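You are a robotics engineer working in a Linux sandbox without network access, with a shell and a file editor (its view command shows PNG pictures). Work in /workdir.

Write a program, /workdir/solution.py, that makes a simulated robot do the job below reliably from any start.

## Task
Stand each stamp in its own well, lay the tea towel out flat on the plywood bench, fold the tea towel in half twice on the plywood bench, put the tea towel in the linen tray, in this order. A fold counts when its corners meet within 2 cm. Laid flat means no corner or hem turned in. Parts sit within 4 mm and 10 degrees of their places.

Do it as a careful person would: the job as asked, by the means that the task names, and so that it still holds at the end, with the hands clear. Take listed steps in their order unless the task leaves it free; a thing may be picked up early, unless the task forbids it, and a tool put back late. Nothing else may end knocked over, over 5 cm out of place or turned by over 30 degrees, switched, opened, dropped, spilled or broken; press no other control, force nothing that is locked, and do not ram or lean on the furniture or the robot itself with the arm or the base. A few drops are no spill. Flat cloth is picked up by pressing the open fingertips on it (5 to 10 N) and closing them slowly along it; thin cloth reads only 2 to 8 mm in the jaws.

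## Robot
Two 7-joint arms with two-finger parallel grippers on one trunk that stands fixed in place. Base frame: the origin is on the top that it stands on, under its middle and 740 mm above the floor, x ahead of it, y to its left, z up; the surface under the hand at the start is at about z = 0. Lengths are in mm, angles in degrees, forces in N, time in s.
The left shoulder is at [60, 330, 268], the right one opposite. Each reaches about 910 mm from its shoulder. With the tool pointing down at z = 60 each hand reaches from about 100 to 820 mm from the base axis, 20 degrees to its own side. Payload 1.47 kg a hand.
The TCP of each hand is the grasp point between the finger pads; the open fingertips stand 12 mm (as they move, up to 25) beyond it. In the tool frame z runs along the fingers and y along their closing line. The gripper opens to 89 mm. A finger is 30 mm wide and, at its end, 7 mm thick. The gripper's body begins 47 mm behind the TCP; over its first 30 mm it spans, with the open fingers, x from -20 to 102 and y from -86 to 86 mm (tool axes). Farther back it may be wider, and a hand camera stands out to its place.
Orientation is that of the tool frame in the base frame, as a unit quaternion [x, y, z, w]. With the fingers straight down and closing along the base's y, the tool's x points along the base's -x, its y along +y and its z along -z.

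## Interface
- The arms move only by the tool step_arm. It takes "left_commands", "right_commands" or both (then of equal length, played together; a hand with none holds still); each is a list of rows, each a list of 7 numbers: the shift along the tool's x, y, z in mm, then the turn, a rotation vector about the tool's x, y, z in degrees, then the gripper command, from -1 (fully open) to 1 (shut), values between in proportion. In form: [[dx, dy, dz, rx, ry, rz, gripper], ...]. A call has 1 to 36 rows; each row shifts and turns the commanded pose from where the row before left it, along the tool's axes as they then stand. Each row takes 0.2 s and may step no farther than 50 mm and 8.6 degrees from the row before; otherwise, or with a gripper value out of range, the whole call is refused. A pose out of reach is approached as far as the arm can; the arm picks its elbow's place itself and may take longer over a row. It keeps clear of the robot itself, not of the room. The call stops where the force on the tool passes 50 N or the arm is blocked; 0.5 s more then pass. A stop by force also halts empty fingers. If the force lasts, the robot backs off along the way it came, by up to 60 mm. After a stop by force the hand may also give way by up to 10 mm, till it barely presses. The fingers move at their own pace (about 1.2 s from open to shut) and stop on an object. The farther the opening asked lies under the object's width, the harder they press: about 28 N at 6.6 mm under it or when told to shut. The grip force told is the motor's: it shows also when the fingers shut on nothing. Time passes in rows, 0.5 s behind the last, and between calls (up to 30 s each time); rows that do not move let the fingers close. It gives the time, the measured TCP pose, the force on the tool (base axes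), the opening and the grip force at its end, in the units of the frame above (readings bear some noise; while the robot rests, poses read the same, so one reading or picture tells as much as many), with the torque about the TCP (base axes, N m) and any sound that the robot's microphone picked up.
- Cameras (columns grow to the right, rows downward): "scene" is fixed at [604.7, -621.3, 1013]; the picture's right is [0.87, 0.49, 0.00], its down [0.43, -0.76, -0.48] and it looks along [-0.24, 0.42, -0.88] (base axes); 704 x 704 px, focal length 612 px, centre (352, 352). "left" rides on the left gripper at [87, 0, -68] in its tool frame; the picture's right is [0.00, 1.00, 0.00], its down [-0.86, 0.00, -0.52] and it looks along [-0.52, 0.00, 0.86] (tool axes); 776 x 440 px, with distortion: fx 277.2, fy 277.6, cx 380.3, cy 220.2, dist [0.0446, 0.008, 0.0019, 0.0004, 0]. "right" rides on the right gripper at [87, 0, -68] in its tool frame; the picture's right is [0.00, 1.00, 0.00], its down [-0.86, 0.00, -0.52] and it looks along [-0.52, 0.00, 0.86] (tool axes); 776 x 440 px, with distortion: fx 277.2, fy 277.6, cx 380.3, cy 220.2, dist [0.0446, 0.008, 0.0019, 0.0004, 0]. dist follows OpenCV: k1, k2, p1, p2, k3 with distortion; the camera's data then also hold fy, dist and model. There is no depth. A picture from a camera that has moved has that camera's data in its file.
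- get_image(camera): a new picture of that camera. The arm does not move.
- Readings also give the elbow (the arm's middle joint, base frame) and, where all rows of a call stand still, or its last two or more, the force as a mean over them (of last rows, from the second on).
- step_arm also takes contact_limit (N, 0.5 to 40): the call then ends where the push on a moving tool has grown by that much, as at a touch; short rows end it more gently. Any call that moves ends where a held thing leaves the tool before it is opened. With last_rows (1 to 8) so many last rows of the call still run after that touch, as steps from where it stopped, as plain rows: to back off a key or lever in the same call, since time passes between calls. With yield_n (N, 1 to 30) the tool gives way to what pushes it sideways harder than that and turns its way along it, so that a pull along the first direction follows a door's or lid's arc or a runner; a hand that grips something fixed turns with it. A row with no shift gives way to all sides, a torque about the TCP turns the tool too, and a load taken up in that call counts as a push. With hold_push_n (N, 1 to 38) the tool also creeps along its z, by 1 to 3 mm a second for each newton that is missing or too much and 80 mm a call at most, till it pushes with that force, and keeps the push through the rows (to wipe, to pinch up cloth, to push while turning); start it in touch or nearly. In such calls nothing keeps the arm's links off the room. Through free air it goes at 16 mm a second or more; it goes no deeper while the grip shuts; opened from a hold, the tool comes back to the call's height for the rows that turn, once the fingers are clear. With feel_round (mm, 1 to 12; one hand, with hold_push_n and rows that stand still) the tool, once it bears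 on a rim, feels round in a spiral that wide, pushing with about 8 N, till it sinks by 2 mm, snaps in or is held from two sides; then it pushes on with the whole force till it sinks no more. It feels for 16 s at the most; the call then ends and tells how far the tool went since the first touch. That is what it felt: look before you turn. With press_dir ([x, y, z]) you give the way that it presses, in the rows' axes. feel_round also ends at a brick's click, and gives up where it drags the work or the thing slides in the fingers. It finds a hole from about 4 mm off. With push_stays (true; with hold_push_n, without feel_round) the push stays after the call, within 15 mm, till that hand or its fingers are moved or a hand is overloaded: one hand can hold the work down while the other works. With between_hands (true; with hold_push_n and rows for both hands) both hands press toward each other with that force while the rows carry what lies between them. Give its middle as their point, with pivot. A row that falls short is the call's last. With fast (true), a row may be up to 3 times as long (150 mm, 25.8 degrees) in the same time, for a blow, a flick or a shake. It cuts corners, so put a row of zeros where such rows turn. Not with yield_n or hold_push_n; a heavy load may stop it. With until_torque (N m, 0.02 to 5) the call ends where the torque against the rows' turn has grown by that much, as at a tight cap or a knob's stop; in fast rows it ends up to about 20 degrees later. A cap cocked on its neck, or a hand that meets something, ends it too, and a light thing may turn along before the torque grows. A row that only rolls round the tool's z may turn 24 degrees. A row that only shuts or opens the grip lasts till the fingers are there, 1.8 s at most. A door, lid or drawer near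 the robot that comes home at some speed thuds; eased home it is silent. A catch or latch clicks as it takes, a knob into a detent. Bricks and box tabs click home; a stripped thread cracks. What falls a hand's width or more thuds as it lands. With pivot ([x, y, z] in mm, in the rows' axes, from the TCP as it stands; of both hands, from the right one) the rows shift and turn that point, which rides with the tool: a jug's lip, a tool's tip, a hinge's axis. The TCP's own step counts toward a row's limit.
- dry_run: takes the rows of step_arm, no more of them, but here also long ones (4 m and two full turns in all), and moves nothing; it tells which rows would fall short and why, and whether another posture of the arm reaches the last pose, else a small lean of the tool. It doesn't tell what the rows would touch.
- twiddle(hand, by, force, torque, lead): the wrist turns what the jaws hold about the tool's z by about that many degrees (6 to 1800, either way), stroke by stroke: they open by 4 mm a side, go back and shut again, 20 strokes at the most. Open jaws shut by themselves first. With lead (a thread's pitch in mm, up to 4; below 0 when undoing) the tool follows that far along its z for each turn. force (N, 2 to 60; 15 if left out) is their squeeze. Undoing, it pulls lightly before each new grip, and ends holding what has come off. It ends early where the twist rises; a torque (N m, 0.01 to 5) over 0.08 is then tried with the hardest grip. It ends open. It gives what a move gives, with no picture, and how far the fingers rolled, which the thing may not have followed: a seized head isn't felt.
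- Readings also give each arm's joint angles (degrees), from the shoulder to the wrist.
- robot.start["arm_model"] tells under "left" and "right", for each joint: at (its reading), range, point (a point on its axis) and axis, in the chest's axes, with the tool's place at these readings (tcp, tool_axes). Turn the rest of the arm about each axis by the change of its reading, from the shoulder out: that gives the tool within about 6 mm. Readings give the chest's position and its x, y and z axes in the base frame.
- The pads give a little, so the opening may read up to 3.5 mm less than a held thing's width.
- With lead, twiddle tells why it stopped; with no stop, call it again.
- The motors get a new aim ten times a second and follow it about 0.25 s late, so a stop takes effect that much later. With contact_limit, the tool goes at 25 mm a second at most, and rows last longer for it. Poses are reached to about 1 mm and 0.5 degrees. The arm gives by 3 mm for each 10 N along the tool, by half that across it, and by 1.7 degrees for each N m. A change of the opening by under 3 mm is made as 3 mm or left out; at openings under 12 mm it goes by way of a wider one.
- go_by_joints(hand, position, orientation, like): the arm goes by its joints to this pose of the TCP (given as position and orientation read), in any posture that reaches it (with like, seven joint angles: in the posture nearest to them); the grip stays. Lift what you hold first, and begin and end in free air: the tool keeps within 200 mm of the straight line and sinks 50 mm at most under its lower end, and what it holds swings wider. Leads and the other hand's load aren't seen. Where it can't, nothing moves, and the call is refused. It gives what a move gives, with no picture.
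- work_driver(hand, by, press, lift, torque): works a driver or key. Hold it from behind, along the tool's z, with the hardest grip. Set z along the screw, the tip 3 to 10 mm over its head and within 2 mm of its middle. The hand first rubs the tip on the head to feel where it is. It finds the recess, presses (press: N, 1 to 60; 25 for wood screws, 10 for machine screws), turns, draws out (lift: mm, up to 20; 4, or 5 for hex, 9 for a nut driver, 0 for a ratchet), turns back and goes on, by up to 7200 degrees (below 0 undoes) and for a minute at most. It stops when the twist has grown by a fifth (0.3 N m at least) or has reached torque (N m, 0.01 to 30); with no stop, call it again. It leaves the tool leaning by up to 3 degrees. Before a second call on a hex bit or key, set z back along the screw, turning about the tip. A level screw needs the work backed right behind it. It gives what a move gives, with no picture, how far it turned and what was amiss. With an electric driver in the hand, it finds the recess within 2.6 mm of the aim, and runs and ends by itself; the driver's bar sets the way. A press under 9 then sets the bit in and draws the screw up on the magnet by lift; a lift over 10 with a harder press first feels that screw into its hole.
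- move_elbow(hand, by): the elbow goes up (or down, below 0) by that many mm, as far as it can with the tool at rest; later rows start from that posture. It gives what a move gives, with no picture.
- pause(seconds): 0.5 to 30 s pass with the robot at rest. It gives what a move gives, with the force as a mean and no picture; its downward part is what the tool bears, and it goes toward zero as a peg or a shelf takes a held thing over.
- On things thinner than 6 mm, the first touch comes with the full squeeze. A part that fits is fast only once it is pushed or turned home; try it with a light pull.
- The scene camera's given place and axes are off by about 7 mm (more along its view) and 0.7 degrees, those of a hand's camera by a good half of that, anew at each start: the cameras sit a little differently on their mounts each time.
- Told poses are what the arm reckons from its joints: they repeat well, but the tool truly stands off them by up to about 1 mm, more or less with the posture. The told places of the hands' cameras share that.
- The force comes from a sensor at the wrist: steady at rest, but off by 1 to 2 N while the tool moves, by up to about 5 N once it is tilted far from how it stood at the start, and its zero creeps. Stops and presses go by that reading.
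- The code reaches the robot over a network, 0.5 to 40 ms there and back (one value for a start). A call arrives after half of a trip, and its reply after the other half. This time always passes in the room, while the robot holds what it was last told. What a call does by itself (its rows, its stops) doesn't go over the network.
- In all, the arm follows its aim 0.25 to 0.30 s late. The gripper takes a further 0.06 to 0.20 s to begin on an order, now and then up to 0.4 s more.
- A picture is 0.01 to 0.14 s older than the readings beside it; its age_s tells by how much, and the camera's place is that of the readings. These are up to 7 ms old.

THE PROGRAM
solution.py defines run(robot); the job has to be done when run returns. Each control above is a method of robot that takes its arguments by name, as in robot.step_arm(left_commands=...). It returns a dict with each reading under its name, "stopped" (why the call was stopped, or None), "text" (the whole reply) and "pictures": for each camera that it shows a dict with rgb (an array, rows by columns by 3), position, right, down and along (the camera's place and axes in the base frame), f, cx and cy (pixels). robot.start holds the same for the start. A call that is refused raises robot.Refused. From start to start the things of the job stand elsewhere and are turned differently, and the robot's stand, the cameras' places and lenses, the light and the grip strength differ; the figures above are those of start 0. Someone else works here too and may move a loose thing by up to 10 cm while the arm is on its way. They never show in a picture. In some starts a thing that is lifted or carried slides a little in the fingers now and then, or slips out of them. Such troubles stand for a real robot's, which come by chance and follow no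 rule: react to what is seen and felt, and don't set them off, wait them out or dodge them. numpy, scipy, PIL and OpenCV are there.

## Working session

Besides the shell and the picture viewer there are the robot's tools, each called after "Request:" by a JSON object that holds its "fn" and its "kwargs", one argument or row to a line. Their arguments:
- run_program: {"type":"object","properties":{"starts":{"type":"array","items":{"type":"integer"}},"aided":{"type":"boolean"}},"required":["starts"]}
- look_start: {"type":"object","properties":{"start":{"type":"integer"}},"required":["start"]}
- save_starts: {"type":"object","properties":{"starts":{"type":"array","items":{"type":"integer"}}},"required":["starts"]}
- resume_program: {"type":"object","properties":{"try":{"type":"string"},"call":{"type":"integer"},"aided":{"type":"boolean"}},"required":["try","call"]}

Start 0 reads:
time: 0.0
left_position: [426.1, 453.3, 257.8]
left_orientation: [0.001, 1.0, 0.0, 0.0]
left_force: [0.0, 0.0, 0.0]
left_torque: [0.0, 0.0, 0.0]
left_gripper_width: 88.7
left_gripper_force: 0.2
left_joint angles: [-28.6, -17.3, 8.9, 129.5, 2.9, 67.7, 158.8]
left_elbow: [31.0, 305.0, 563.2]
right_position: [386.8, -61.0, 292.5]
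right_orientation: [0.001, 1.0, 0.0, 0.0]
right_force: [0.0, 0.0, 0.0]
right_torque: [0.0, 0.0, 0.0]
right_gripper_width: 88.7
right_gripper_force: 0.1
right_joint angles: [37.4, -10.7, 1.9, 117.7, 0.4, 73.0, -140.8]
right_elbow: [57.0, -330.0, 565.9]
chest position: [0.0, 0.0, 268.0]
chest axes: [[1.0, -0.0002, 0.0], [0.0002, 1.0, 0.0], [0.0, 0.0, 1.0]]
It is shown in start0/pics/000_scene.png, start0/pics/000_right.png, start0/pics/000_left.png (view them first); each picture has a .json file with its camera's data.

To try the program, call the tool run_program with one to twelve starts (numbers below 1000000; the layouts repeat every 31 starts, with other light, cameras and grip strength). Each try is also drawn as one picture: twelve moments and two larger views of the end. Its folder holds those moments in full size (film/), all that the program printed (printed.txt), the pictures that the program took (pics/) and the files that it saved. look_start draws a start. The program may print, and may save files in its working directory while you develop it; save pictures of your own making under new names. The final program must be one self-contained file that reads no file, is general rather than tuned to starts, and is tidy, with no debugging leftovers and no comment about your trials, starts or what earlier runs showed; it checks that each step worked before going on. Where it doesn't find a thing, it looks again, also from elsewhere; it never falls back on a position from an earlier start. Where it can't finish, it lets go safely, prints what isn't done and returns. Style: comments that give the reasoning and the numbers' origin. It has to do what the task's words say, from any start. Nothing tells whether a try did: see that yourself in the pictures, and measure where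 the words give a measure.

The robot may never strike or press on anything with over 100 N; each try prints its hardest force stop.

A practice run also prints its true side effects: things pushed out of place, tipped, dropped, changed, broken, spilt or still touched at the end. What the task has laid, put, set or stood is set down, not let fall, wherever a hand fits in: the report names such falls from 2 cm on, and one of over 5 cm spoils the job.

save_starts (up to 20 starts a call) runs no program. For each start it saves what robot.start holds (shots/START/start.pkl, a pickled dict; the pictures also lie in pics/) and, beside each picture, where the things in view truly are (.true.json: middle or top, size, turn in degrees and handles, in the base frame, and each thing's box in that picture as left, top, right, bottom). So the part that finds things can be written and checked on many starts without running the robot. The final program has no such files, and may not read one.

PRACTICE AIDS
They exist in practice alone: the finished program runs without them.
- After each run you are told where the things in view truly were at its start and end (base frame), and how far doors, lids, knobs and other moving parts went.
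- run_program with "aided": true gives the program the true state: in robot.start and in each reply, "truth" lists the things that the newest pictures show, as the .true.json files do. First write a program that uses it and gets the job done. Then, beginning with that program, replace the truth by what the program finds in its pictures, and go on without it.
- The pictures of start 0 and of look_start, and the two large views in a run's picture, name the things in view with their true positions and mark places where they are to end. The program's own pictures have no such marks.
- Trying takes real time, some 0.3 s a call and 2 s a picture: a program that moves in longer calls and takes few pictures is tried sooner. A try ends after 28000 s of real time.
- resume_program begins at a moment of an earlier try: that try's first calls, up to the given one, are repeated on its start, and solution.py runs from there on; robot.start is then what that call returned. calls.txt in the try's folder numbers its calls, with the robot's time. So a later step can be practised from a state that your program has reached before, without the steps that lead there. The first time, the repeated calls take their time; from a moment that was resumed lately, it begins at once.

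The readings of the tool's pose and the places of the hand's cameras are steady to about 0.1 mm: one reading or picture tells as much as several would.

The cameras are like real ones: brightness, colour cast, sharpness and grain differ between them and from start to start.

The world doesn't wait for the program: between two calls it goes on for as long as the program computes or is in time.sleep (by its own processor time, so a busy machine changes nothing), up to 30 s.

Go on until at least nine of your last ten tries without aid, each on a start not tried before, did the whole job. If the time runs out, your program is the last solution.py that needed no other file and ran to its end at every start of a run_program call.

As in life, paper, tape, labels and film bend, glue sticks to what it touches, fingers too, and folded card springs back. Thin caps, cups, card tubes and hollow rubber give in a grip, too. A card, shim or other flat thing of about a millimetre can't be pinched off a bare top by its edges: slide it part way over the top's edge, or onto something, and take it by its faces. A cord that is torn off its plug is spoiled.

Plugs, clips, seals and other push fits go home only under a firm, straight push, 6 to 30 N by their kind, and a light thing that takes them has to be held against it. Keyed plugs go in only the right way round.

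```bash
cd /workdir; ls -laR . | head -50; for f in start0/pics/*.json; do echo $f; cat $f; echo; done; nproc; free -g; python3 -c "import cv2,scipy,numpy,sys;print(cv2.__version__,scipy.__version__,numpy.__version__,sys.version)"
```

```text
.:
total 16
drwxr-xr-x  4 agent agent 4096 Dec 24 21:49 .
drwxr-xr-x 22 root  root  4096 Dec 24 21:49 ..
drwxr-xr-x  2 agent agent 4096 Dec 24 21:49 pics
drwxr-xr-x  3 agent agent 4096 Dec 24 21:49 start0

./pics:
total 8
drwxr-xr-x 2 agent agent 4096 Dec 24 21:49 .
drwxr-xr-x 4 agent agent 4096 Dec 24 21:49 ..

./start0:
total 12
drwxr-xr-x 3 agent agent 4096 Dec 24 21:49 .
drwxr-xr-x 4 agent agent 4096 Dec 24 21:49 ..
drwxr-xr-x 2 agent agent 4096 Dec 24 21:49 pics

./start0/pics:
total 1608
drwxr-xr-x 2 agent agent   4096 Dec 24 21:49 .
drwxr-xr-x 3 agent agent   4096 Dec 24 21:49 ..
-rw-r--r-- 1 agent agent    268 Jan  1  1970 000_left.json
-rw-r--r-- 1 agent agent 494278 Jan  1  1970 000_left.png
-rw-r--r-- 1 agent agent    266 Jan  1  1970 000_right.json
-rw-r--r-- 1 agent agent 481620 Jan  1  1970 000_right.png
-rw-r--r-- 1 agent agent    195 Jan  1  1970 000_scene.json
-rw-r--r-- 1 agent agent 646997 Jan  1  1970 000_scene.png
start0/pics/000_left.json
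{"position": [338.4, 452.7, 326.5], "right": [0.0019, 1.0, 0.0014], "down": [0.8556, -0.0023, 0.5175], "along": [0.5175, 0.0002, -0.8556], "f": 277.2, "cx": 380.3, "cy": 220.2, "fy": 277.6, "dist": [0.0446, 0.008, 0.0019, 0.0004, 0], "model": "radial", "age_s": 0.038}
start0/pics/000_right.json
{"position": [300.4, -60.6, 360.2], "right": [0.0015, 1.0, 0.0015], "down": [0.856, -0.0021, 0.5168], "along": [0.5168, 0.0005, -0.856], "f": 277.2, "cx": 380.3, "cy": 220.2, "fy": 277.6, "dist": [0.0446, 0.008, 0.0019, 0.0004, 0], "model": "radial", "age_s": 0.029}
start0/pics/000_scene.json
{"position": [604.7, -621.3, 1013.0], "right": [0.8691, 0.4947, 0.0], "down": [0.433, -0.7605, -0.4839], "along": [-0.2394, 0.4205, -0.8751], "f": 612.4, "cx": 352.0, "cy": 352.0, "age_s": 0.062}
2
               total        used        free      shared  buff/cache   available
Mem:               3           0           3           0           0           3
Swap:              0           0           0
4.12.0 1.16.1 2.3.5 3.13.15 (main, Aug  5 2026, 12:25:43) [GCC 15.3.0]
```

View /workdir/start0/pics/000_scene.png

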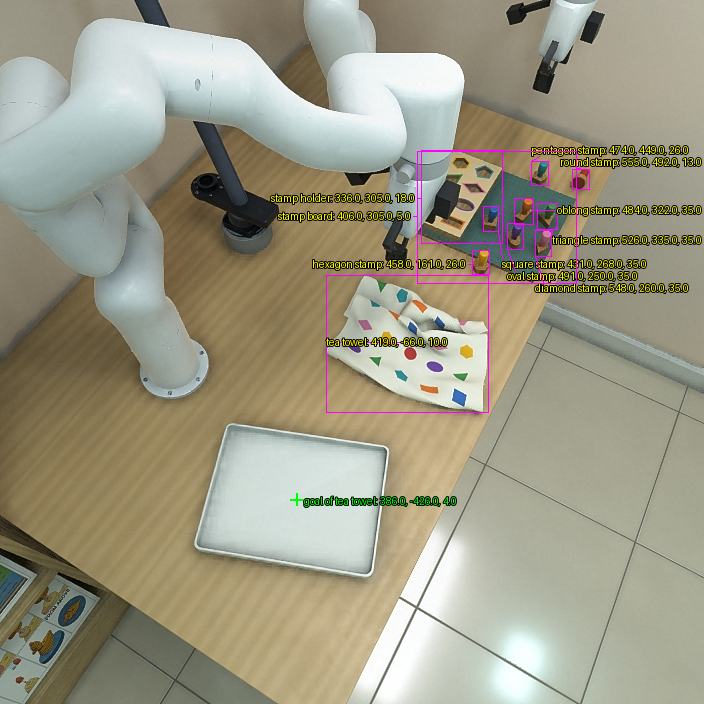

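View /workdir/start0/pics/000_right.png

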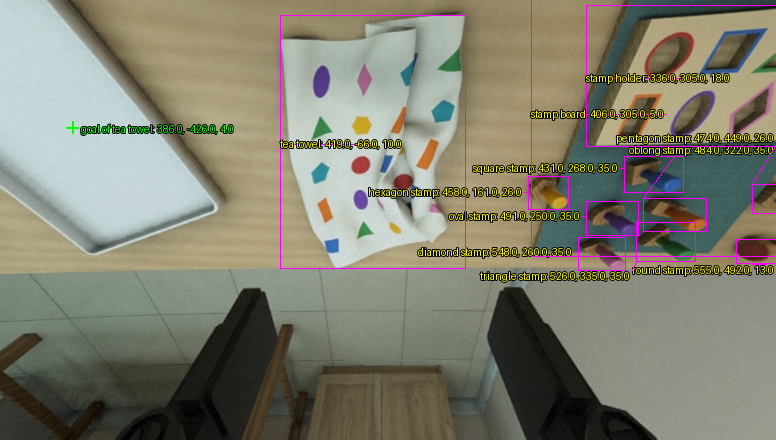

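View /workdir/start0/pics/000_left.png

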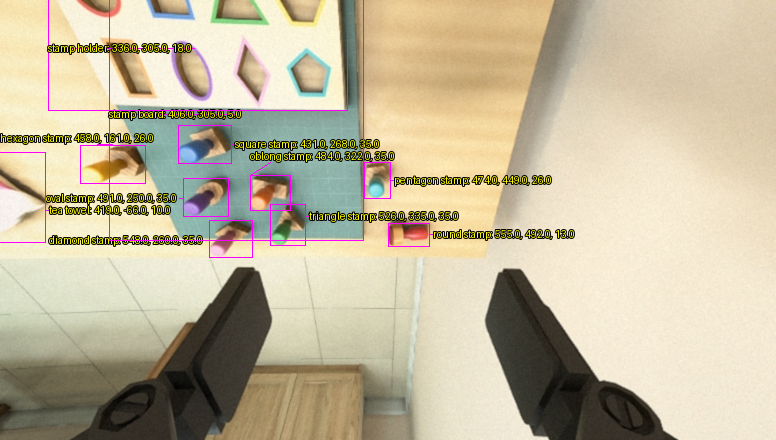

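Request:
{"fn": "save_starts", "kwargs": {
  "starts": [0,1,2,3,4,5,6,7,8,9,10,11,12,13,14,15,16,17,18,19]
}}

```text
shots/0: start.pkl, pics/000_scene.true.json, pics/000_right.true.json, pics/000_left.true.json
shots/1: start.pkl, pics/000_scene.true.json, pics/000_right.true.json, pics/000_left.true.json
shots/2: start.pkl, pics/000_scene.true.json, pics/000_right.true.json, pics/000_left.true.json
shots/3: start.pkl, pics/000_scene.true.json, pics/000_right.true.json, pics/000_left.true.json
shots/4: start.pkl, pics/000_scene.true.json, pics/000_right.true.json, pics/000_left.true.json
shots/5: start.pkl, pics/000_scene.true.json, pics/000_right.true.json, pics/000_left.true.json
shots/6: start.pkl, pics/000_scene.true.json, pics/000_right.true.json, pics/000_left.true.json
shots/7: start.pkl, pics/000_scene.true.json, pics/000_right.true.json, pics/000_left.true.json
shots/8: start.pkl, pics/000_scene.true.json, pics/000_right.true.json, pics/000_left.true.json
shots/9: start.pkl, pics/000_scene.true.json, pics/000_right.true.json, pics/000_left.true.json
shots/10: start.pkl, pics/000_scene.true.json, pics/000_right.true.json, pics/000_left.true.json
shots/11: start.pkl, pics/000_scene.true.json, pics/000_right.true.json, pics/000_left.true.json
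shots/12: start.pkl, pics/000_scene.true.json, pics/000_right.true.json, pics/000_left.true.json
shots/13: start.pkl, pics/000_scene.true.json, pics/000_right.true.json, pics/000_left.true.json
shots/14: start.pkl, pics/000_scene.true.json, pics/000_right.true.json, pics/000_left.true.json
shots/15: start.pkl, pics/000_scene.true.json, pics/000_right.true.json, pics/000_left.true.json
shots/16: start.pkl, pics/000_scene.true.json, pics/000_right.true.json, pics/000_left.true.json
shots/17: start.pkl, pics/000_scene.true.json, pics/000_right.true.json, pics/000_left.true.json
shots/18: start.pkl, pics/000_scene.true.json, pics/000_right.true.json, pics/000_left.true.json
shots/19: start.pkl, pics/000_scene.true.json, pics/000_right.true.json, pics/000_left.true.json
```

```bash
cd /workdir; ls -R shots/0; cat shots/0/pics/000_scene.true.json; echo; python3 -c "
import pickle
s=pickle.load(open('shots/0/start.pkl','rb'))
for k,v in s.items():
    if k=='pictures':
        for c,p in v.items(): print(c,{a:(b if a!='rgb' else (b.shape,b.dtype)) for a,b in p.items()})
    else: print(k,repr(v))
"
```

```text
shots/0:
pics
start.pkl

shots/0/pics:
000_left.json
000_left.png
000_left.true.json
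000_right.json
000_right.png
000_right.true.json
000_scene.json
000_scene.png
000_scene.true.json
{"time_s": 0.0, "things": [{"name": "round stamp", "centre": [555.0, 492.0, 13.0], "size": [30.0, 30.0, 52.0], "yaw": -3.0, "tilt": 100, "foot_top_z": [-8.0, 33.0], "box": [572, 169, 589, 189]}, {"name": "square stamp", "centre": [431.0, 268.0, 35.0], "size": [26.0, 26.0, 52.0], "yaw": 16.0, "tilt": 0, "foot_top_z": [9.0, 61.0], "box": [483, 206, 498, 231]}, {"name": "triangle stamp", "centre": [526.0, 335.0, 35.0], "size": [36.0, 32.0, 52.0], "yaw": 90.0, "tilt": 0, "foot_top_z": [9.0, 61.0], "box": [537, 203, 557, 229]}, {"name": "hexagon stamp", "centre": [458.0, 161.0, 26.0], "size": [34.0, 29.0, 52.0], "yaw": 83.0, "tilt": 0, "foot_top_z": [0.0, 52.0], "box": [472, 250, 489, 274]}, {"name": "oblong stamp", "centre": [484.0, 322.0, 35.0], "size": [18.0, 38.0, 52.0], "yaw": 167.0, "tilt": 0, "foot_top_z": [9.0, 61.0], "box": [514, 198, 533, 224]}, {"name": "oval stamp", "centre": [491.0, 250.0, 35.0], "size": [24.0, 40.0, 52.0], "yaw": -142.0, "tilt": 0, "foot_top_z": [9.0, 61.0], "box": [507, 223, 523, 249]}, {"name": "diamond stamp", "centre": [548.0, 260.0, 35.0], "size": [26.0, 44.0, 52.0], "yaw": 2.0, "tilt": 0, "foot_top_z": [9.0, 61.0], "box": [535, 230, 551, 256]}, {"name": "pentagon stamp", "centre": [474.0, 449.0, 26.0], "size": [32.0, 31.0, 52.0], "yaw": -82.0, "tilt": 0, "foot_top_z": [0.0, 52.0], "box": [531, 161, 548, 185]}, {"name": "tea towel", "centre": [419.0, -66.0, 10.0], "corners": [[592.0, -134.0, 10.0], [516.0, 39.0, 1.0], [268.0, 23.0, 12.0], [289.0, -165.0, 4.0]], "top_z": 46.0, "own_corners": [[573.0, -75.0, 1.0], [534.0, 15.0, 29.0], [273.0, -16.0, 1.0], [298.0, -122.0, 1.0]], "lies_open": 0.41, "box": [326, 275, 488, 412]}, {"name": "plywood bench",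 "top": [186.0, -40.0, 0.0], "size": [1290.0, 830.0], "yaw": 90.0}, {"name": "linen tray", "top": [386.0, -426.0, 4.0], "size": [204.0, 274.0], "yaw": 111.0}, {"name": "stamp board", "centre": [406.0, 305.0, 5.0], "size": [250.0, 320.0, 9.0], "yaw": 90.0, "tilt": 0, "foot_top_z": [0.0, 9.0], "box": [417, 151, 576, 283]}, {"name": "stamp holder", "centre": [336.0, 305.0, 18.0], "size": [224.0, 116.0, 18.0], "yaw": 90.0, "tilt": 0, "foot_top_z": [9.0, 27.0], "box": [421, 150, 502, 243]}]}
stopped None
text 'time: 0.0\nleft_position: [426.1, 453.3, 257.8]\nleft_orientation: [0.001, 1.0, 0.0, 0.0]\nleft_force: [0.0, 0.0, 0.0]\nleft_torque: [0.0, 0.0, 0.0]\nleft_gripper_width: 88.7\nleft_gripper_force: 0.2\nleft_joint angles: [-28.6, -17.3, 8.9, 129.5, 2.9, 67.7, 158.8]\nleft_elbow: [31.0, 305.0, 563.2]\nright_position: [386.8, -61.0, 292.5]\nright_orientation: [0.001, 1.0, 0.0, 0.0]\nright_force: [0.0, 0.0, 0.0]\nright_torque: [0.0, 0.0, 0.0]\nright_gripper_width: 88.7\nright_gripper_force: 0.1\nright_joint angles: [37.4, -10.7, 1.9, 117.7, 0.4, 73.0, -140.8]\nright_elbow: [57.0, -330.0, 565.9]\nchest position: [0.0, 0.0, 268.0]\nchest axes: [[1.0, -0.0002, 0.0], [0.0002, 1.0, 0.0], [0.0, 0.0, 1.0]]'
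time 0.0
left_position [426.1, 453.3, 257.8]
left_orientation [0.001, 1.0, 0.0, 0.0]
left_force [0.0, 0.0, 0.0]
left_torque [0.0, 0.0, 0.0]
left_gripper_width 88.7
left_gripper_force 0.2
left_joint angles [-28.6, -17.3, 8.9, 129.5, 2.9, 67.7, 158.8]
left_elbow [31.0, 305.0, 563.2]
right_position [386.8, -61.0, 292.5]
right_orientation [0.001, 1.0, 0.0, 0.0]
right_force [0.0, 0.0, 0.0]
right_torque [0.0, 0.0, 0.0]
right_gripper_width 88.7
right_gripper_force 0.1
right_joint angles [37.4, -10.7, 1.9, 117.7, 0.4, 73.0, -140.8]
right_elbow [57.0, -330.0, 565.9]
chest position [0.0, 0.0, 268.0]
chest axes [[1.0, -0.0002, 0.0], [0.0002, 1.0, 0.0], [0.0, 0.0, 1.0]]
scene {'position': array([ 604.7, -621.3, 1013. ]), 'right': array([0.8691, 0.4947, 0.    ]), 'down': array([ 0.433 , -0.7605, -0.4839]), 'along': array([-0.2394,  0.4205, -0.8751]), 'f': 612.4, 'cx': 352.0, 'cy': 352.0, 'age_s': 0.062, 'rgb': ((704, 704, 3), dtype('uint8'))}
right {'position': array([300.4, -60.6, 360.2]), 'right': array([0.0015, 1.    , 0.0015]), 'down': array([ 0.856 , -0.0021,  0.5168]), 'along': array([ 5.168e-01,  5.000e-04, -8.560e-01]), 'f': 277.2, 'cx': 380.3, 'cy': 220.2, 'fy': 277.6, 'dist': array([0.0446, 0.008 , 0.0019, 0.0004, 0.    ]), 'model': 'radial', 'age_s': 0.029, 'rgb': ((440, 776, 3), dtype('uint8'))}
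left {'position': array([338.4, 452.7, 326.5]), 'right': array([0.0019, 1.    , 0.0014]), 'down': array([ 0.8556, -0.0023,  0.5175]), 'along': array([ 5.175e-01,  2.000e-04, -8.556e-01]), 'f': 277.2, 'cx': 380.3, 'cy': 220.2, 'fy': 277.6, 'dist': array([0.0446, 0.008 , 0.0019, 0.0004, 0.    ]), 'model': 'radial', 'age_s': 0.038, 'rgb': ((440, 776, 3), dtype('uint8'))}
arm_model {'left': {'at': [-28.58, -17.34, 8.94, 129.48, 2.9, 67.68, 158.8], 'range': [[-175.0, 175.0], [-116.0, 118.0], [-175.0, 175.0], [-3.0, 181.0], [-175.0, 175.0], [-95.0, 178.0], [-175.0, 175.0]], 'point': [[60.0, 330.0, 0.0], [60.0, 330.0, 0.0], [-16.7, 288.2, 279.7], [30.7, 304.7, 295.2], [355.0, 426.0, 236.7], [355.0, 426.0, 236.7], [426.0, 453.3, 139.8]], 'axis': [[0.0, 0.0, -1.0], [-0.4784, 0.8781, 0.0], [0.2617, 0.1426, -0.9545], [-0.3424, 0.9384, 0.0463], [-0.8629, -0.3335, 0.3797], [-0.3607, 0.9327, -0.0005], [-0.0004, 0.0004, 1.0]], 'slides': [False, False, False, False, False, False, False], 'tcp': [426.0, 453.3, -10.0], 'tool_axes': [[-1.0, 0.001, -0.0004], [0.001, 1.0, -0.0004], [0.0004, -0.0004, -1.0]]}, 'right': {'at': [37.37, -10.68, 1.91, 117.72, 0.38, 72.98, -140.82], 'range': [[-175.0, 175.0], [-116.0, 118.0], [-175.0, 175.0], [-3.0, 181.0], [-175.0, 175.0], [-95.0, 178.0], [-175.0, 175.0]], 'point': [[60.0, -330.0, 0.0], [60.0, -330.0, 0.0], [16.8, -363.0, 288.0], [56.7, -330.3, 297.7], [328.0, -108.9, 271.4], [328.0, -108.9, 271.4], [386.9, -60.9, 174.3]], 'axis': [[0.0, 0.0, 1.0], [-0.607, 0.7947, 0.0], [-0.1473, -0.1125, 0.9827], [-0.6327, 0.7744, -0.0062], [0.7416, 0.6035, -0.2931], [-0.6312, 0.7756, 0.0001], [-0.0004, -0.0002, -1.0]], 'slides': [False, False, False, False, False, False, False], 'tcp': [386.9, -61.0, 24.6], 'tool_axes': [[-1.0, 0.0007, 0.0004], [0.0007, 1.0, -0.0002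], [-0.0004, -0.0002, -1.0]]}}
```

Request:
{"fn": "save_starts", "kwargs": {
  "starts": [20,21,22,23,24,25,26,27,28,29,30,31,32,33,34,35,36,37,38,39]
}}

```text
shots/20: start.pkl, pics/000_scene.true.json, pics/000_right.true.json, pics/000_left.true.json
shots/21: start.pkl, pics/000_scene.true.json, pics/000_right.true.json, pics/000_left.true.json
shots/22: start.pkl, pics/000_scene.true.json, pics/000_right.true.json, pics/000_left.true.json
shots/23: start.pkl, pics/000_scene.true.json, pics/000_right.true.json, pics/000_left.true.json
shots/24: start.pkl, pics/000_scene.true.json, pics/000_right.true.json, pics/000_left.true.json
shots/25: start.pkl, pics/000_scene.true.json, pics/000_right.true.json, pics/000_left.true.json
shots/26: start.pkl, pics/000_scene.true.json, pics/000_right.true.json, pics/000_left.true.json
shots/27: start.pkl, pics/000_scene.true.json, pics/000_right.true.json, pics/000_left.true.json
shots/28: start.pkl, pics/000_scene.true.json, pics/000_right.true.json, pics/000_left.true.json
shots/29: start.pkl, pics/000_scene.true.json, pics/000_right.true.json, pics/000_left.true.json
shots/30: start.pkl, pics/000_scene.true.json, pics/000_right.true.json, pics/000_left.true.json
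shots/31: start.pkl, pics/000_scene.true.json, pics/000_right.true.json, pics/000_left.true.json
shots/32: start.pkl, pics/000_scene.true.json, pics/000_right.true.json, pics/000_left.true.json
shots/33: start.pkl, pics/000_scene.true.json, pics/000_right.true.json, pics/000_left.true.json
shots/34: start.pkl, pics/000_scene.true.json, pics/000_right.true.json, pics/000_left.true.json
shots/35: start.pkl, pics/000_scene.true.json, pics/000_right.true.json, pics/000_left.true.json
shots/36: start.pkl, pics/000_scene.true.json, pics/000_right.true.json, pics/000_left.true.json
shots/37: start.pkl, pics/000_scene.true.json, pics/000_right.true.json, pics/000_left.true.json
shots/38: start.pkl, pics/000_scene.true.json, pics/000_right.true.json, pics/000_left.true.json
shots/39: start.pkl, pics/000_scene.true.json, pics/000_right.true.json, pics/000_left.true.json
```

```bash
cd /workdir; mkdir -p v; cat > mont.py <<'E'
import sys,cv2,numpy as np
def mont(ims,n,out=None):
    h=max(i.shape[0] for i in ims);w=max(i.shape[1] for i in ims)
    r=(len(ims)+n-1)//n
    M=np.zeros((r*h,n*w,3),np.uint8)
    for k,i in enumerate(ims): M[k//n*h:k//n*h+i.shape[0],k%n*w:k%n*w+i.shape[1]]=i
    if out: cv2.imwrite(out,M)
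    return M
E
python3 -c "
from mont import *
for g in range(2):
  ims=[]
  for s in range(g*9+1,g*9+10):
    i=cv2.imread(f'shots/{s}/pics/000_scene.png');i=cv2.resize(i,(600,600),interpolation=cv2.INTER_AREA);cv2.putText(i,str(s),(10,30),0,1,(0,0,255),2);ims.append(i)
  mont(ims,3,f'v/sc{g}.jpg')
"
```

```text
(no output)
```

View /workdir/v/sc0.jpg

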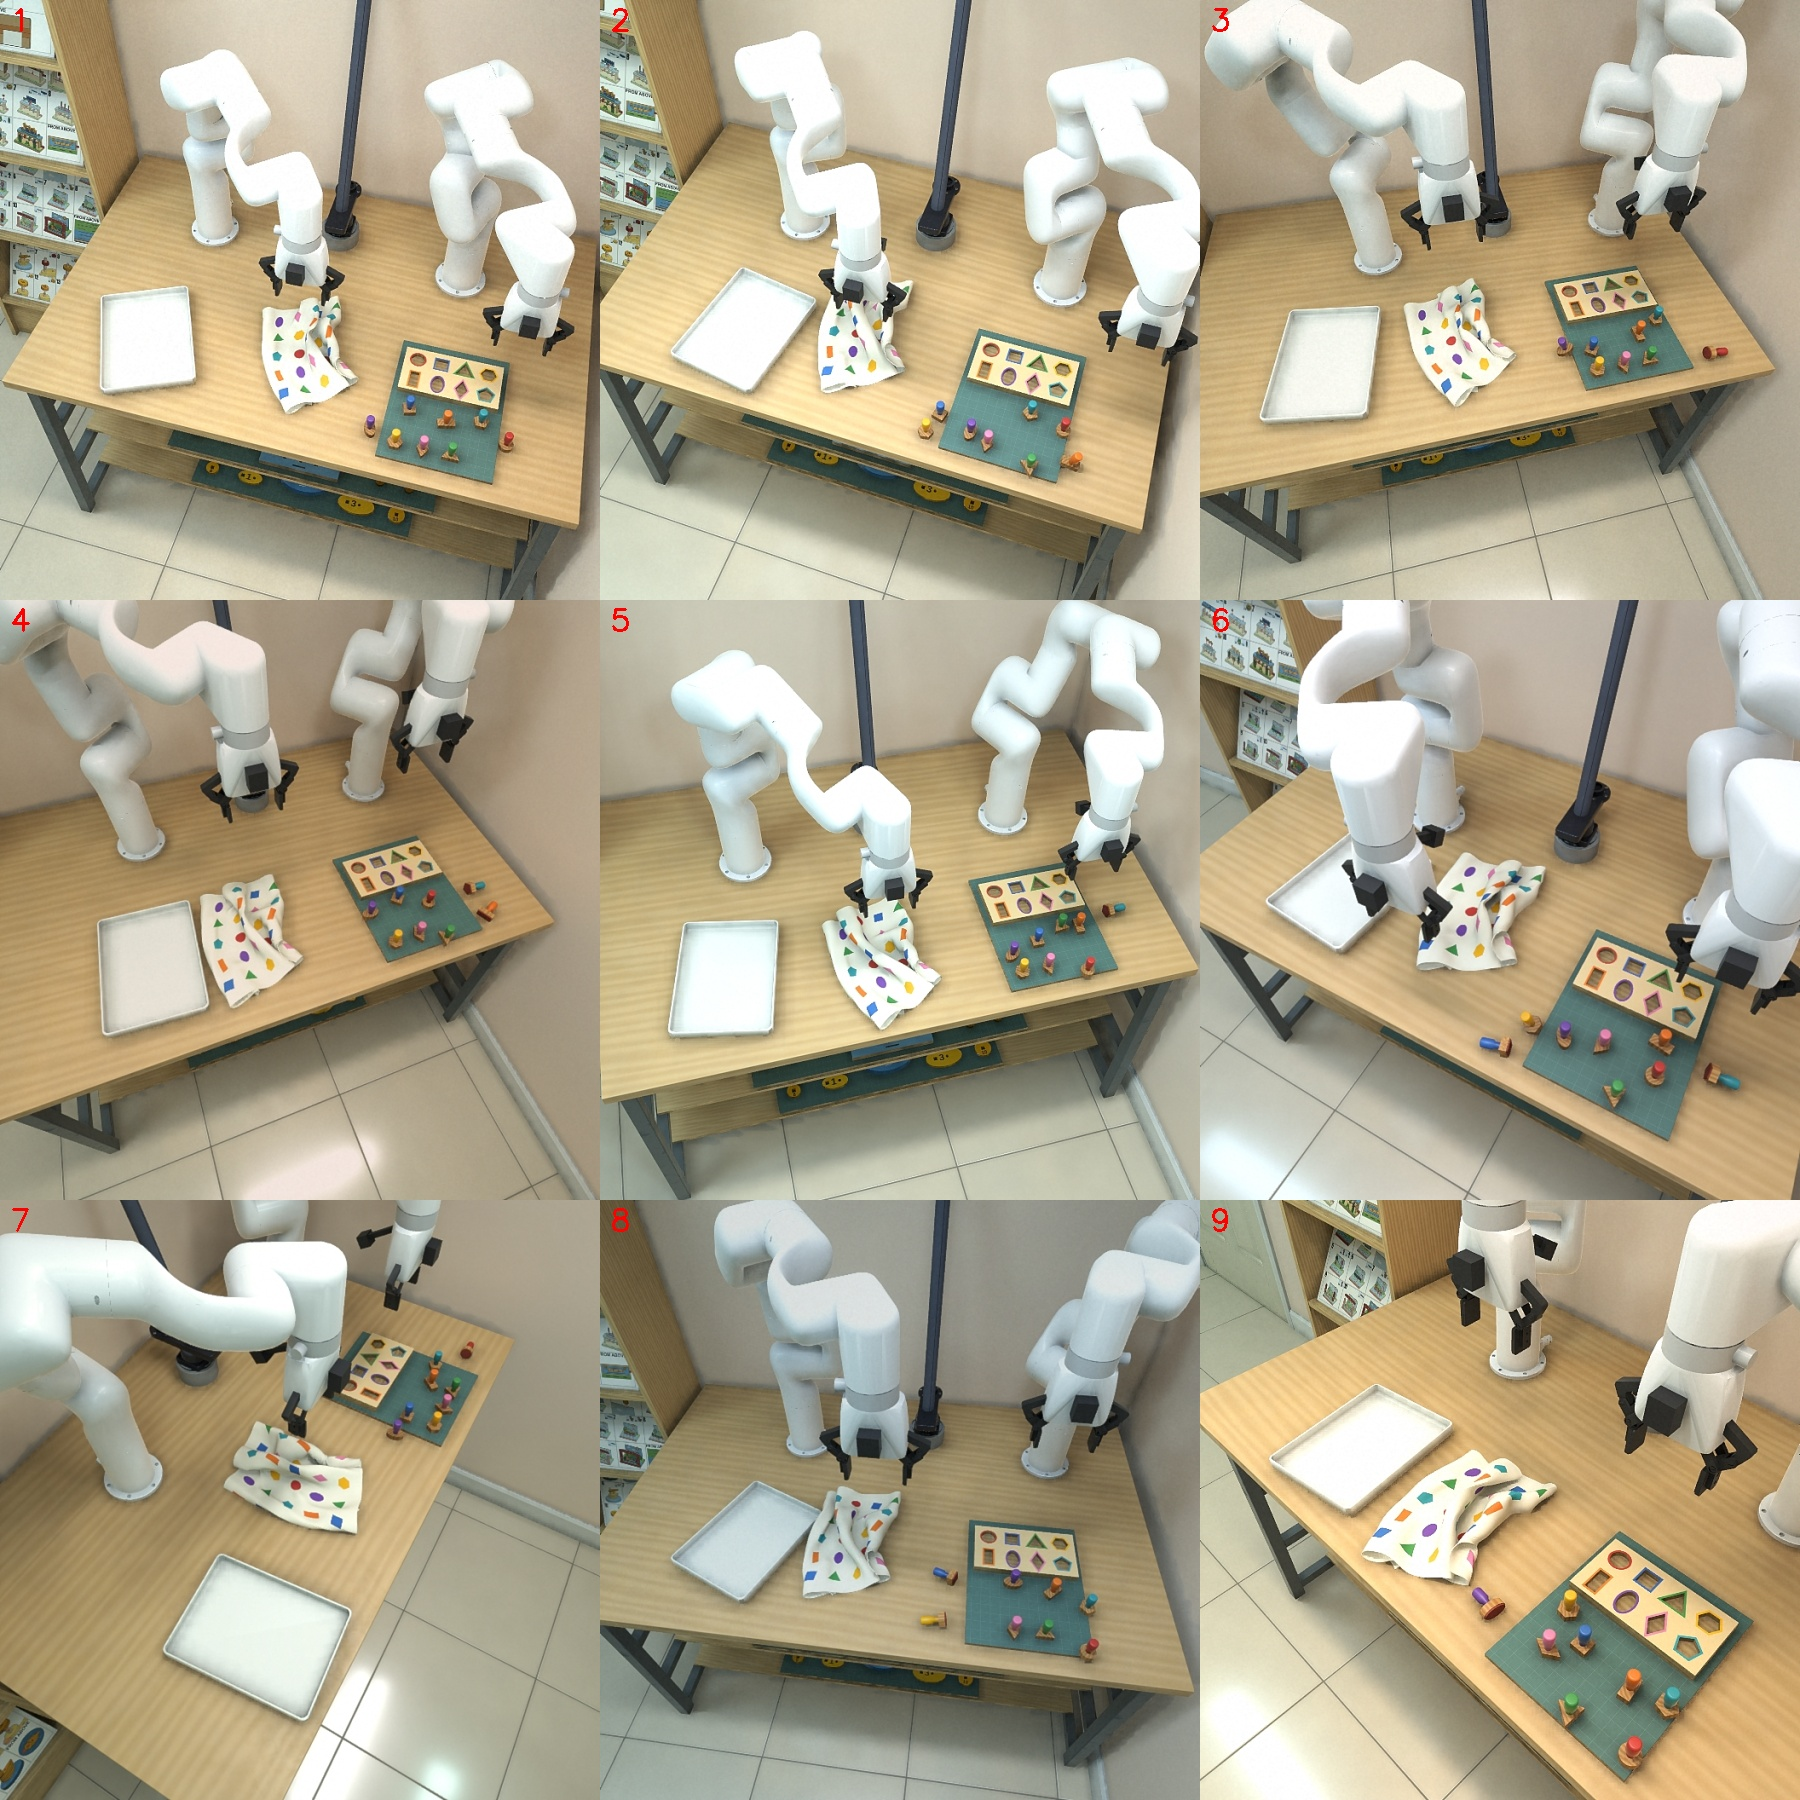

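```bash
cd /workdir; cat > tab.py <<'E'
import json,pickle,numpy as np
def truth(s):
    T={}
    for c in('scene','left','right'):
        for t in json.load(open(f'shots/{s}/pics/000_{c}.true.json'))['things']: T.setdefault(t['name'],t)
    return T
if __name__=='__main__':
  for s in range(33):
    T=truth(s);st=pickle.load(open(f'shots/{s}/start.pkl','rb'))
    g=lambda n:T.get(n,{})
    I=lambda v:[int(x) for x in v] if v else v
    print(s,'bench',I(g('plywood bench').get('top')),g('plywood bench').get('yaw'),'tray',I(g('linen tray').get('top')),g('linen tray').get('yaw'),'board',I(g('stamp board').get('centre')),g('stamp board').get('yaw'),'holder',I(g('stamp holder').get('centre')),g('stamp holder').get('yaw'),'cam',I(list(st['pictures']['scene']['position'])),int(st['pictures']['scene']['f']))
    print('    ',' '.join(f"{n[:3]}{I(t['centre'])}t{t['tilt']}" for n,t in T.items() if n.endswith(' stamp') and t['tilt']>0), len([n for n in T if n.endswith(' stamp')]), 'towel',g('tea towel').get('lies_open'),[I(c) for c in g('tea towel').get('own_corners')])
E
python3 tab.py
```

```text
0 bench [186, -40, 0] 90.0 tray [386, -426, 4] 111.0 board [406, 305, 5] 90.0 holder [336, 305, 18] 90.0 cam [604, -621, 1013] 612
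     rou[555, 492, 13]t100 8 towel 0.41 [[573, -75, 1], [534, 15, 29], [273, -16, 1], [298, -122, 1]]
1 bench [236, 10, 0] 90.0 tray [459, -359, 4] 115.0 board [456, 355, 5] 90.0 holder [386, 355, 18] 90.0 cam [1494, 309, 1524] 949
      8 towel 0.4 [[527, 66, 1], [458, 139, 35], [224, 19, 1], [292, -79, 1]]
2 bench None None tray [420, -326, 4] 81.0 board [406, 305, 5] 90.0 holder [336, 305, 18] 90.0 cam [1355, 362, 1549] 967
     obl[519, 451, 30]t16 8 towel 0.4 [[482, -33, 2], [425, 42, 38], [177, -36, 1], [229, -141, 1]]
3 bench [186, -140, 0] 90.0 tray [370, -462, 4] 81.0 board [406, 205, 5] 90.0 holder [336, 205, 18] 90.0 cam [1016, -206, 912] 554
     rou[543, 395, 13]t100 ova[461, 60, 30]t17 8 towel 0.4 [[515, -147, 1], [467, -68, 33], [210, -130, 1], [255, -237, 1]]
4 bench [236, -90, 0] 90.0 tray [439, -366, 4] 86.0 board [456, 255, 5] 90.0 holder [386, 255, 18] 90.0 cam [986, -212, 898] 527
     obl[576, 424, 9]t90 pen[504, 429, 11]t98 8 towel 0.41 [[590, -165, 1], [557, -67, 30], [296, -74, 1], [307, -183, 1]]
5 bench None None tray [386, -414, 4] 78.0 board [406, 305, 5] 90.0 holder [336, 305, 18] 90.0 cam [1418, -311, 1543] 967
     pen[413, 486, 11]t98 8 towel 0.42 [[562, -60, 1], [517, 16, 30], [260, -38, 1], [300, -143, 1]]
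6 bench [136, -90, 0] 90.0 tray None 84.0 board [356, 255, 5] 90.0 holder [286, 255, 18] 90.0 cam [860, 285, 891] 647
     squ[508, 74, 12]t97 hex[449, 109, 29]t21 pen[382, 426, 11]t98 8 towel 0.41 [[412, -77, 1], [362, 6, 26], [111, -61, 1], [152, -169, 1]]
7 bench [236, -140, 0] 90.0 tray [483, -491, 4] 95.0 board [456, 205, 5] 90.0 holder [386, 205, 18] 90.0 cam [689, -706, 967] 616
     rou[562, 399, 13]t100 8 towel 0.41 [[527, -160, 1], [484, -75, 29], [223, -107, 1], [256, -214, 1]]
8 bench [236, -90, 0] 90.0 tray [418, -377, 4] 67.0 board [456, 255, 5] 90.0 holder [386, 255, 18] 90.0 cam [1053, 54, 892] 553
     squ[464, 81, 12]t97 hex[576, 64, 13]t100 8 towel 0.4 [[541, -156, 1], [500, -64, 38], [234, -76, 1], [263, -193, 1]]
9 bench [236, -90, 0] 90.0 tray [469, -347, 4] 98.0 board [456, 255, 5] 90.0 holder [386, 255, 18] 90.0 cam [902, 448, 813] 721
     ova[554, 70, 11]t95 8 towel 0.39 [[609, -83, 1], [565, 1, 34], [303, -40, 1], [340, -151, 1]]
10 bench [186, -140, 0] 90.0 tray [375, -453, 4] 113.0 board [406, 205, 5] 90.0 holder [336, 205, 18] 90.0 cam [1018, 38, 868] 545
      8 towel 0.43 [[537, -178, 1], [486, -112, 32], [235, -157, 1], [274, -263, 1]]
11 bench [236, -90, 0] 90.0 tray [411, -422, 4] 102.0 board [456, 255, 5] 90.0 holder [386, 255, 18] 90.0 cam [1189, -178, 755] 548
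     hex[523, 62, 13]t100 pen[513, 442, 11]t98 8 towel 0.41 [[526, -124, 1], [493, -38, 27], [228, -66, 1], [258, -176, 1]]
12 bench [136, -90, 0] 90.0 tray [301, -426, 4] 117.0 board [356, 255, 5] 90.0 holder [286, 255, 18] 90.0 cam [144, -948, 730] 691
     rou[490, 428, 13]t100 8 towel 0.41 [[445, -161, 1], [415, -71, 19], [154, -77, 1], [167, -190, 1]]
13 bench [236, -90, 0] 90.0 tray [428, -390, 4] 104.0 board [456, 255, 5] 90.0 holder [386, 255, 18] 90.0 cam [1047, 162, 917] 603
     pen[541, 434, 13]t98 8 towel 0.41 [[620, -90, 1], [569, -7, 29], [314, -79, 1], [359, -184, 1]]
14 bench [236, -40, 0] 90.0 tray [456, -316, 4] 94.0 board [456, 305, 5] 90.0 holder [386, 305, 18] 90.0 cam [1365, -93, 1046] 788
     pen[507, 498, 13]t98 8 towel 0.39 [[536, -31, 1], [485, 60, 39], [229, 9, 1], [269, -107, 1]]
15 bench [236, -90, 0] 90.0 tray [441, -463, 4] 106.0 board [456, 255, 5] 90.0 holder [386, 255, 18] 90.0 cam [818, -777, 801] 608
     rou[594, 451, 13]t100 ova[553, 83, 11]t95 8 towel 0.41 [[611, -100, 1], [576, -7, 31], [314, -38, 1], [340, -149, 1]]
16 bench [236, -90, 0] 90.0 tray [458, -445, 4] 104.0 board [456, 255, 5] 90.0 holder [386, 255, 18] 90.0 cam [1046, 145, 926] 563
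      8 towel 0.41 [[552, -70, 1], [483, 11, 35], [230, -67, 1], [286, -173, 1]]
17 bench [236, -140, 0] 90.0 tray [437, -484, 4] 89.0 board [456, 205, 5] 90.0 holder [386, 205, 18] 90.0 cam [398, -920, 790] 658
      8 towel 0.41 [[545, -127, 1], [492, -44, 37], [242, -115, 1], [285, -222, 1]]
18 bench [136, 10, 0] 90.0 tray [315, -377, 4] 101.0 board [356, 355, 5] 90.0 holder [286, 355, 18] 90.0 cam [1007, 449, 677] 525
      8 towel 0.4 [[455, -4, 1], [418, 79, 29], [155, 42, 1], [188, -67, 1]]
19 bench [186, -40, 0] 90.0 tray [395, -401, 4] 112.0 board [406, 305, 5] 90.0 holder [336, 305, 18] 90.0 cam [856, -555, 874] 567
     ova[505, 129, 11]t95 8 towel 0.42 [[523, -79, 1], [480, 0, 24], [221, -62, 1], [262, -165, 1]]
20 bench [236, -90, 0] 90.0 tray [418, -323, 4] 75.0 board [456, 255, 5] 90.0 holder [386, 255, 18] 90.0 cam [813, -635, 796] 616
      8 towel 0.37 [[595, -131, 1], [545, -39, 25], [286, -81, 1], [320, -181, 8]]
21 bench [236, -90, 0] 90.0 tray [416, -408, 4] 78.0 board [456, 255, 5] 90.0 holder [386, 255, 18] 90.0 cam [1172, -92, 789] 545
     pen[570, 441, 11]t98 8 towel 0.41 [[528, -70, 1], [467, 7, 32], [216, -72, 1], [265, -177, 1]]
22 bench None None tray [410, -373, 4] 80.0 board [456, 355, 5] 90.0 holder [386, 355, 18] 90.0 cam [944, -73, 1015] 533
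     ova[545, 204, 11]t95 pen[508, 543, 11]t98 8 towel 0.42 [[529, -21, 1], [486, 59, 30], [228, 20, 1], [261, -89, 1]]
23 bench [186, -140, 0] 90.0 tray [358, -465, 4] 92.0 board [406, 205, 5] 90.0 holder [336, 205, 18] 90.0 cam [932, 73, 915] 576
      8 towel 0.41 [[497, -185, 1], [451, -94, 35], [189, -92, 1], [213, -217, 1]]
24 bench [236, -90, 0] 90.0 tray [419, -474, 4] 121.0 board [456, 255, 5] 90.0 holder [386, 255, 18] 90.0 cam [1056, -664, 695] 550
     squ[549, 72, 12]t97 pen[517, 423, 11]t98 8 towel 0.41 [[595, -112, 1], [550, -40, 31], [292, -73, 1], [330, -188, 1]]
25 bench [186, -140, 0] 90.0 tray [397, -365, 4] 81.0 board [406, 205, 5] 90.0 holder [336, 205, 18] 90.0 cam [540, -604, 950] 641
      8 towel 0.39 [[531, -247, 1], [514, -160, 19], [242, -110, 1], [264, -241, 22]]
26 bench [186, -40, 0] 90.0 tray [357, -434, 4] 97.0 board [406, 305, 5] 90.0 holder [336, 305, 18] 90.0 cam [1056, -299, 829] 517
     rou[558, 509, 13]t100 8 towel 0.42 [[528, -85, 1], [484, -12, 29], [226, -45, 1], [260, -155, 1]]
27 bench [236, 10, 0] 90.0 tray [445, -329, 4] 66.0 board [456, 355, 5] 90.0 holder [386, 355, 18] 90.0 cam [996, 328, 907] 577
     squ[577, 169, 12]t97 8 towel 0.4 [[551, 20, 1], [501, 96, 37], [252, 16, 1], [299, -91, 1]]
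28 bench [186, -90, 0] 90.0 tray [372, -340, 4] 115.0 board [406, 255, 5] 90.0 holder [336, 255, 18] 90.0 cam [653, -747, 815] 676
     tri[441, 421, 15]t93 8 towel 0.38 [[493, -148, 1], [437, -54, 40], [181, -93, 1], [221, -209, 1]]
29 bench [186, -40, 0] 90.0 tray [408, -337, 4] 113.0 board [406, 305, 5] 90.0 holder [336, 305, 18] 90.0 cam [886, -525, 831] 572
     squ[422, 125, 12]t97 obl[443, 471, 9]t90 8 towel 0.42 [[473, -28, 4], [424, 41, 29], [173, -28, 1], [227, -133, 1]]
30 bench [236, -40, 0] 90.0 tray [447, -416, 4] 101.0 board [456, 305, 5] 90.0 holder [386, 305, 18] 90.0 cam [1109, -269, 779] 538
     hex[546, 115, 13]t100 8 towel 0.42 [[541, -60, 1], [494, 16, 29], [239, -47, 1], [283, -151, 1]]
31 bench [186, -40, 0] 90.0 tray [386, -426, 4] 111.0 board [406, 305, 5] 90.0 holder [336, 305, 18] 90.0 cam [938, -674, 718] 534
     rou[555, 492, 13]t100 8 towel 0.41 [[573, -75, 1], [534, 15, 29], [273, -15, 1], [298, -122, 1]]
32 bench [236, 10, 0] 90.0 tray [459, -359, 4] 115.0 board [456, 355, 5] 90.0 holder [386, 355, 18] 90.0 cam [1206, -51, 760] 499
      8 towel 0.4 [[527, 66, 1], [458, 139, 35], [224, 19, 1], [292, -79, 1]]
```

```bash
cd /workdir; python3 -c "
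from mont import *
import json
from tab import truth
ims=[]
for s in [1,2,3,4,5,6,8,9,10,11,12,13,20,23,25,28]:
    i=cv2.imread(f'shots/{s}/pics/000_right.png')
    b=[t for t in json.load(open(f'shots/{s}/pics/000_right.true.json'))['things'] if t['name']=='tea towel'][0]['box']
    cx=(b[0]+b[2])//2
    x0=max(0,cx-140)
    i=cv2.resize(i[0:300,x0:x0+280],None,fx=1.5,fy=1.5,interpolation=cv2.INTER_CUBIC);cv2.putText(i,str(s),(10,30),0,1,(0,0,255),2);ims.append(i)
mont(ims,4,'v/a.jpg')
i=cv2.imread('shots/9/pics/000_scene.png')[280:700,170:690]
cv2.imwrite('v/b.jpg',cv2.resize(i,None,fx=2.5,fy=2.5,interpolation=cv2.INTER_CUBIC))
"
```

```text
(no output)
```

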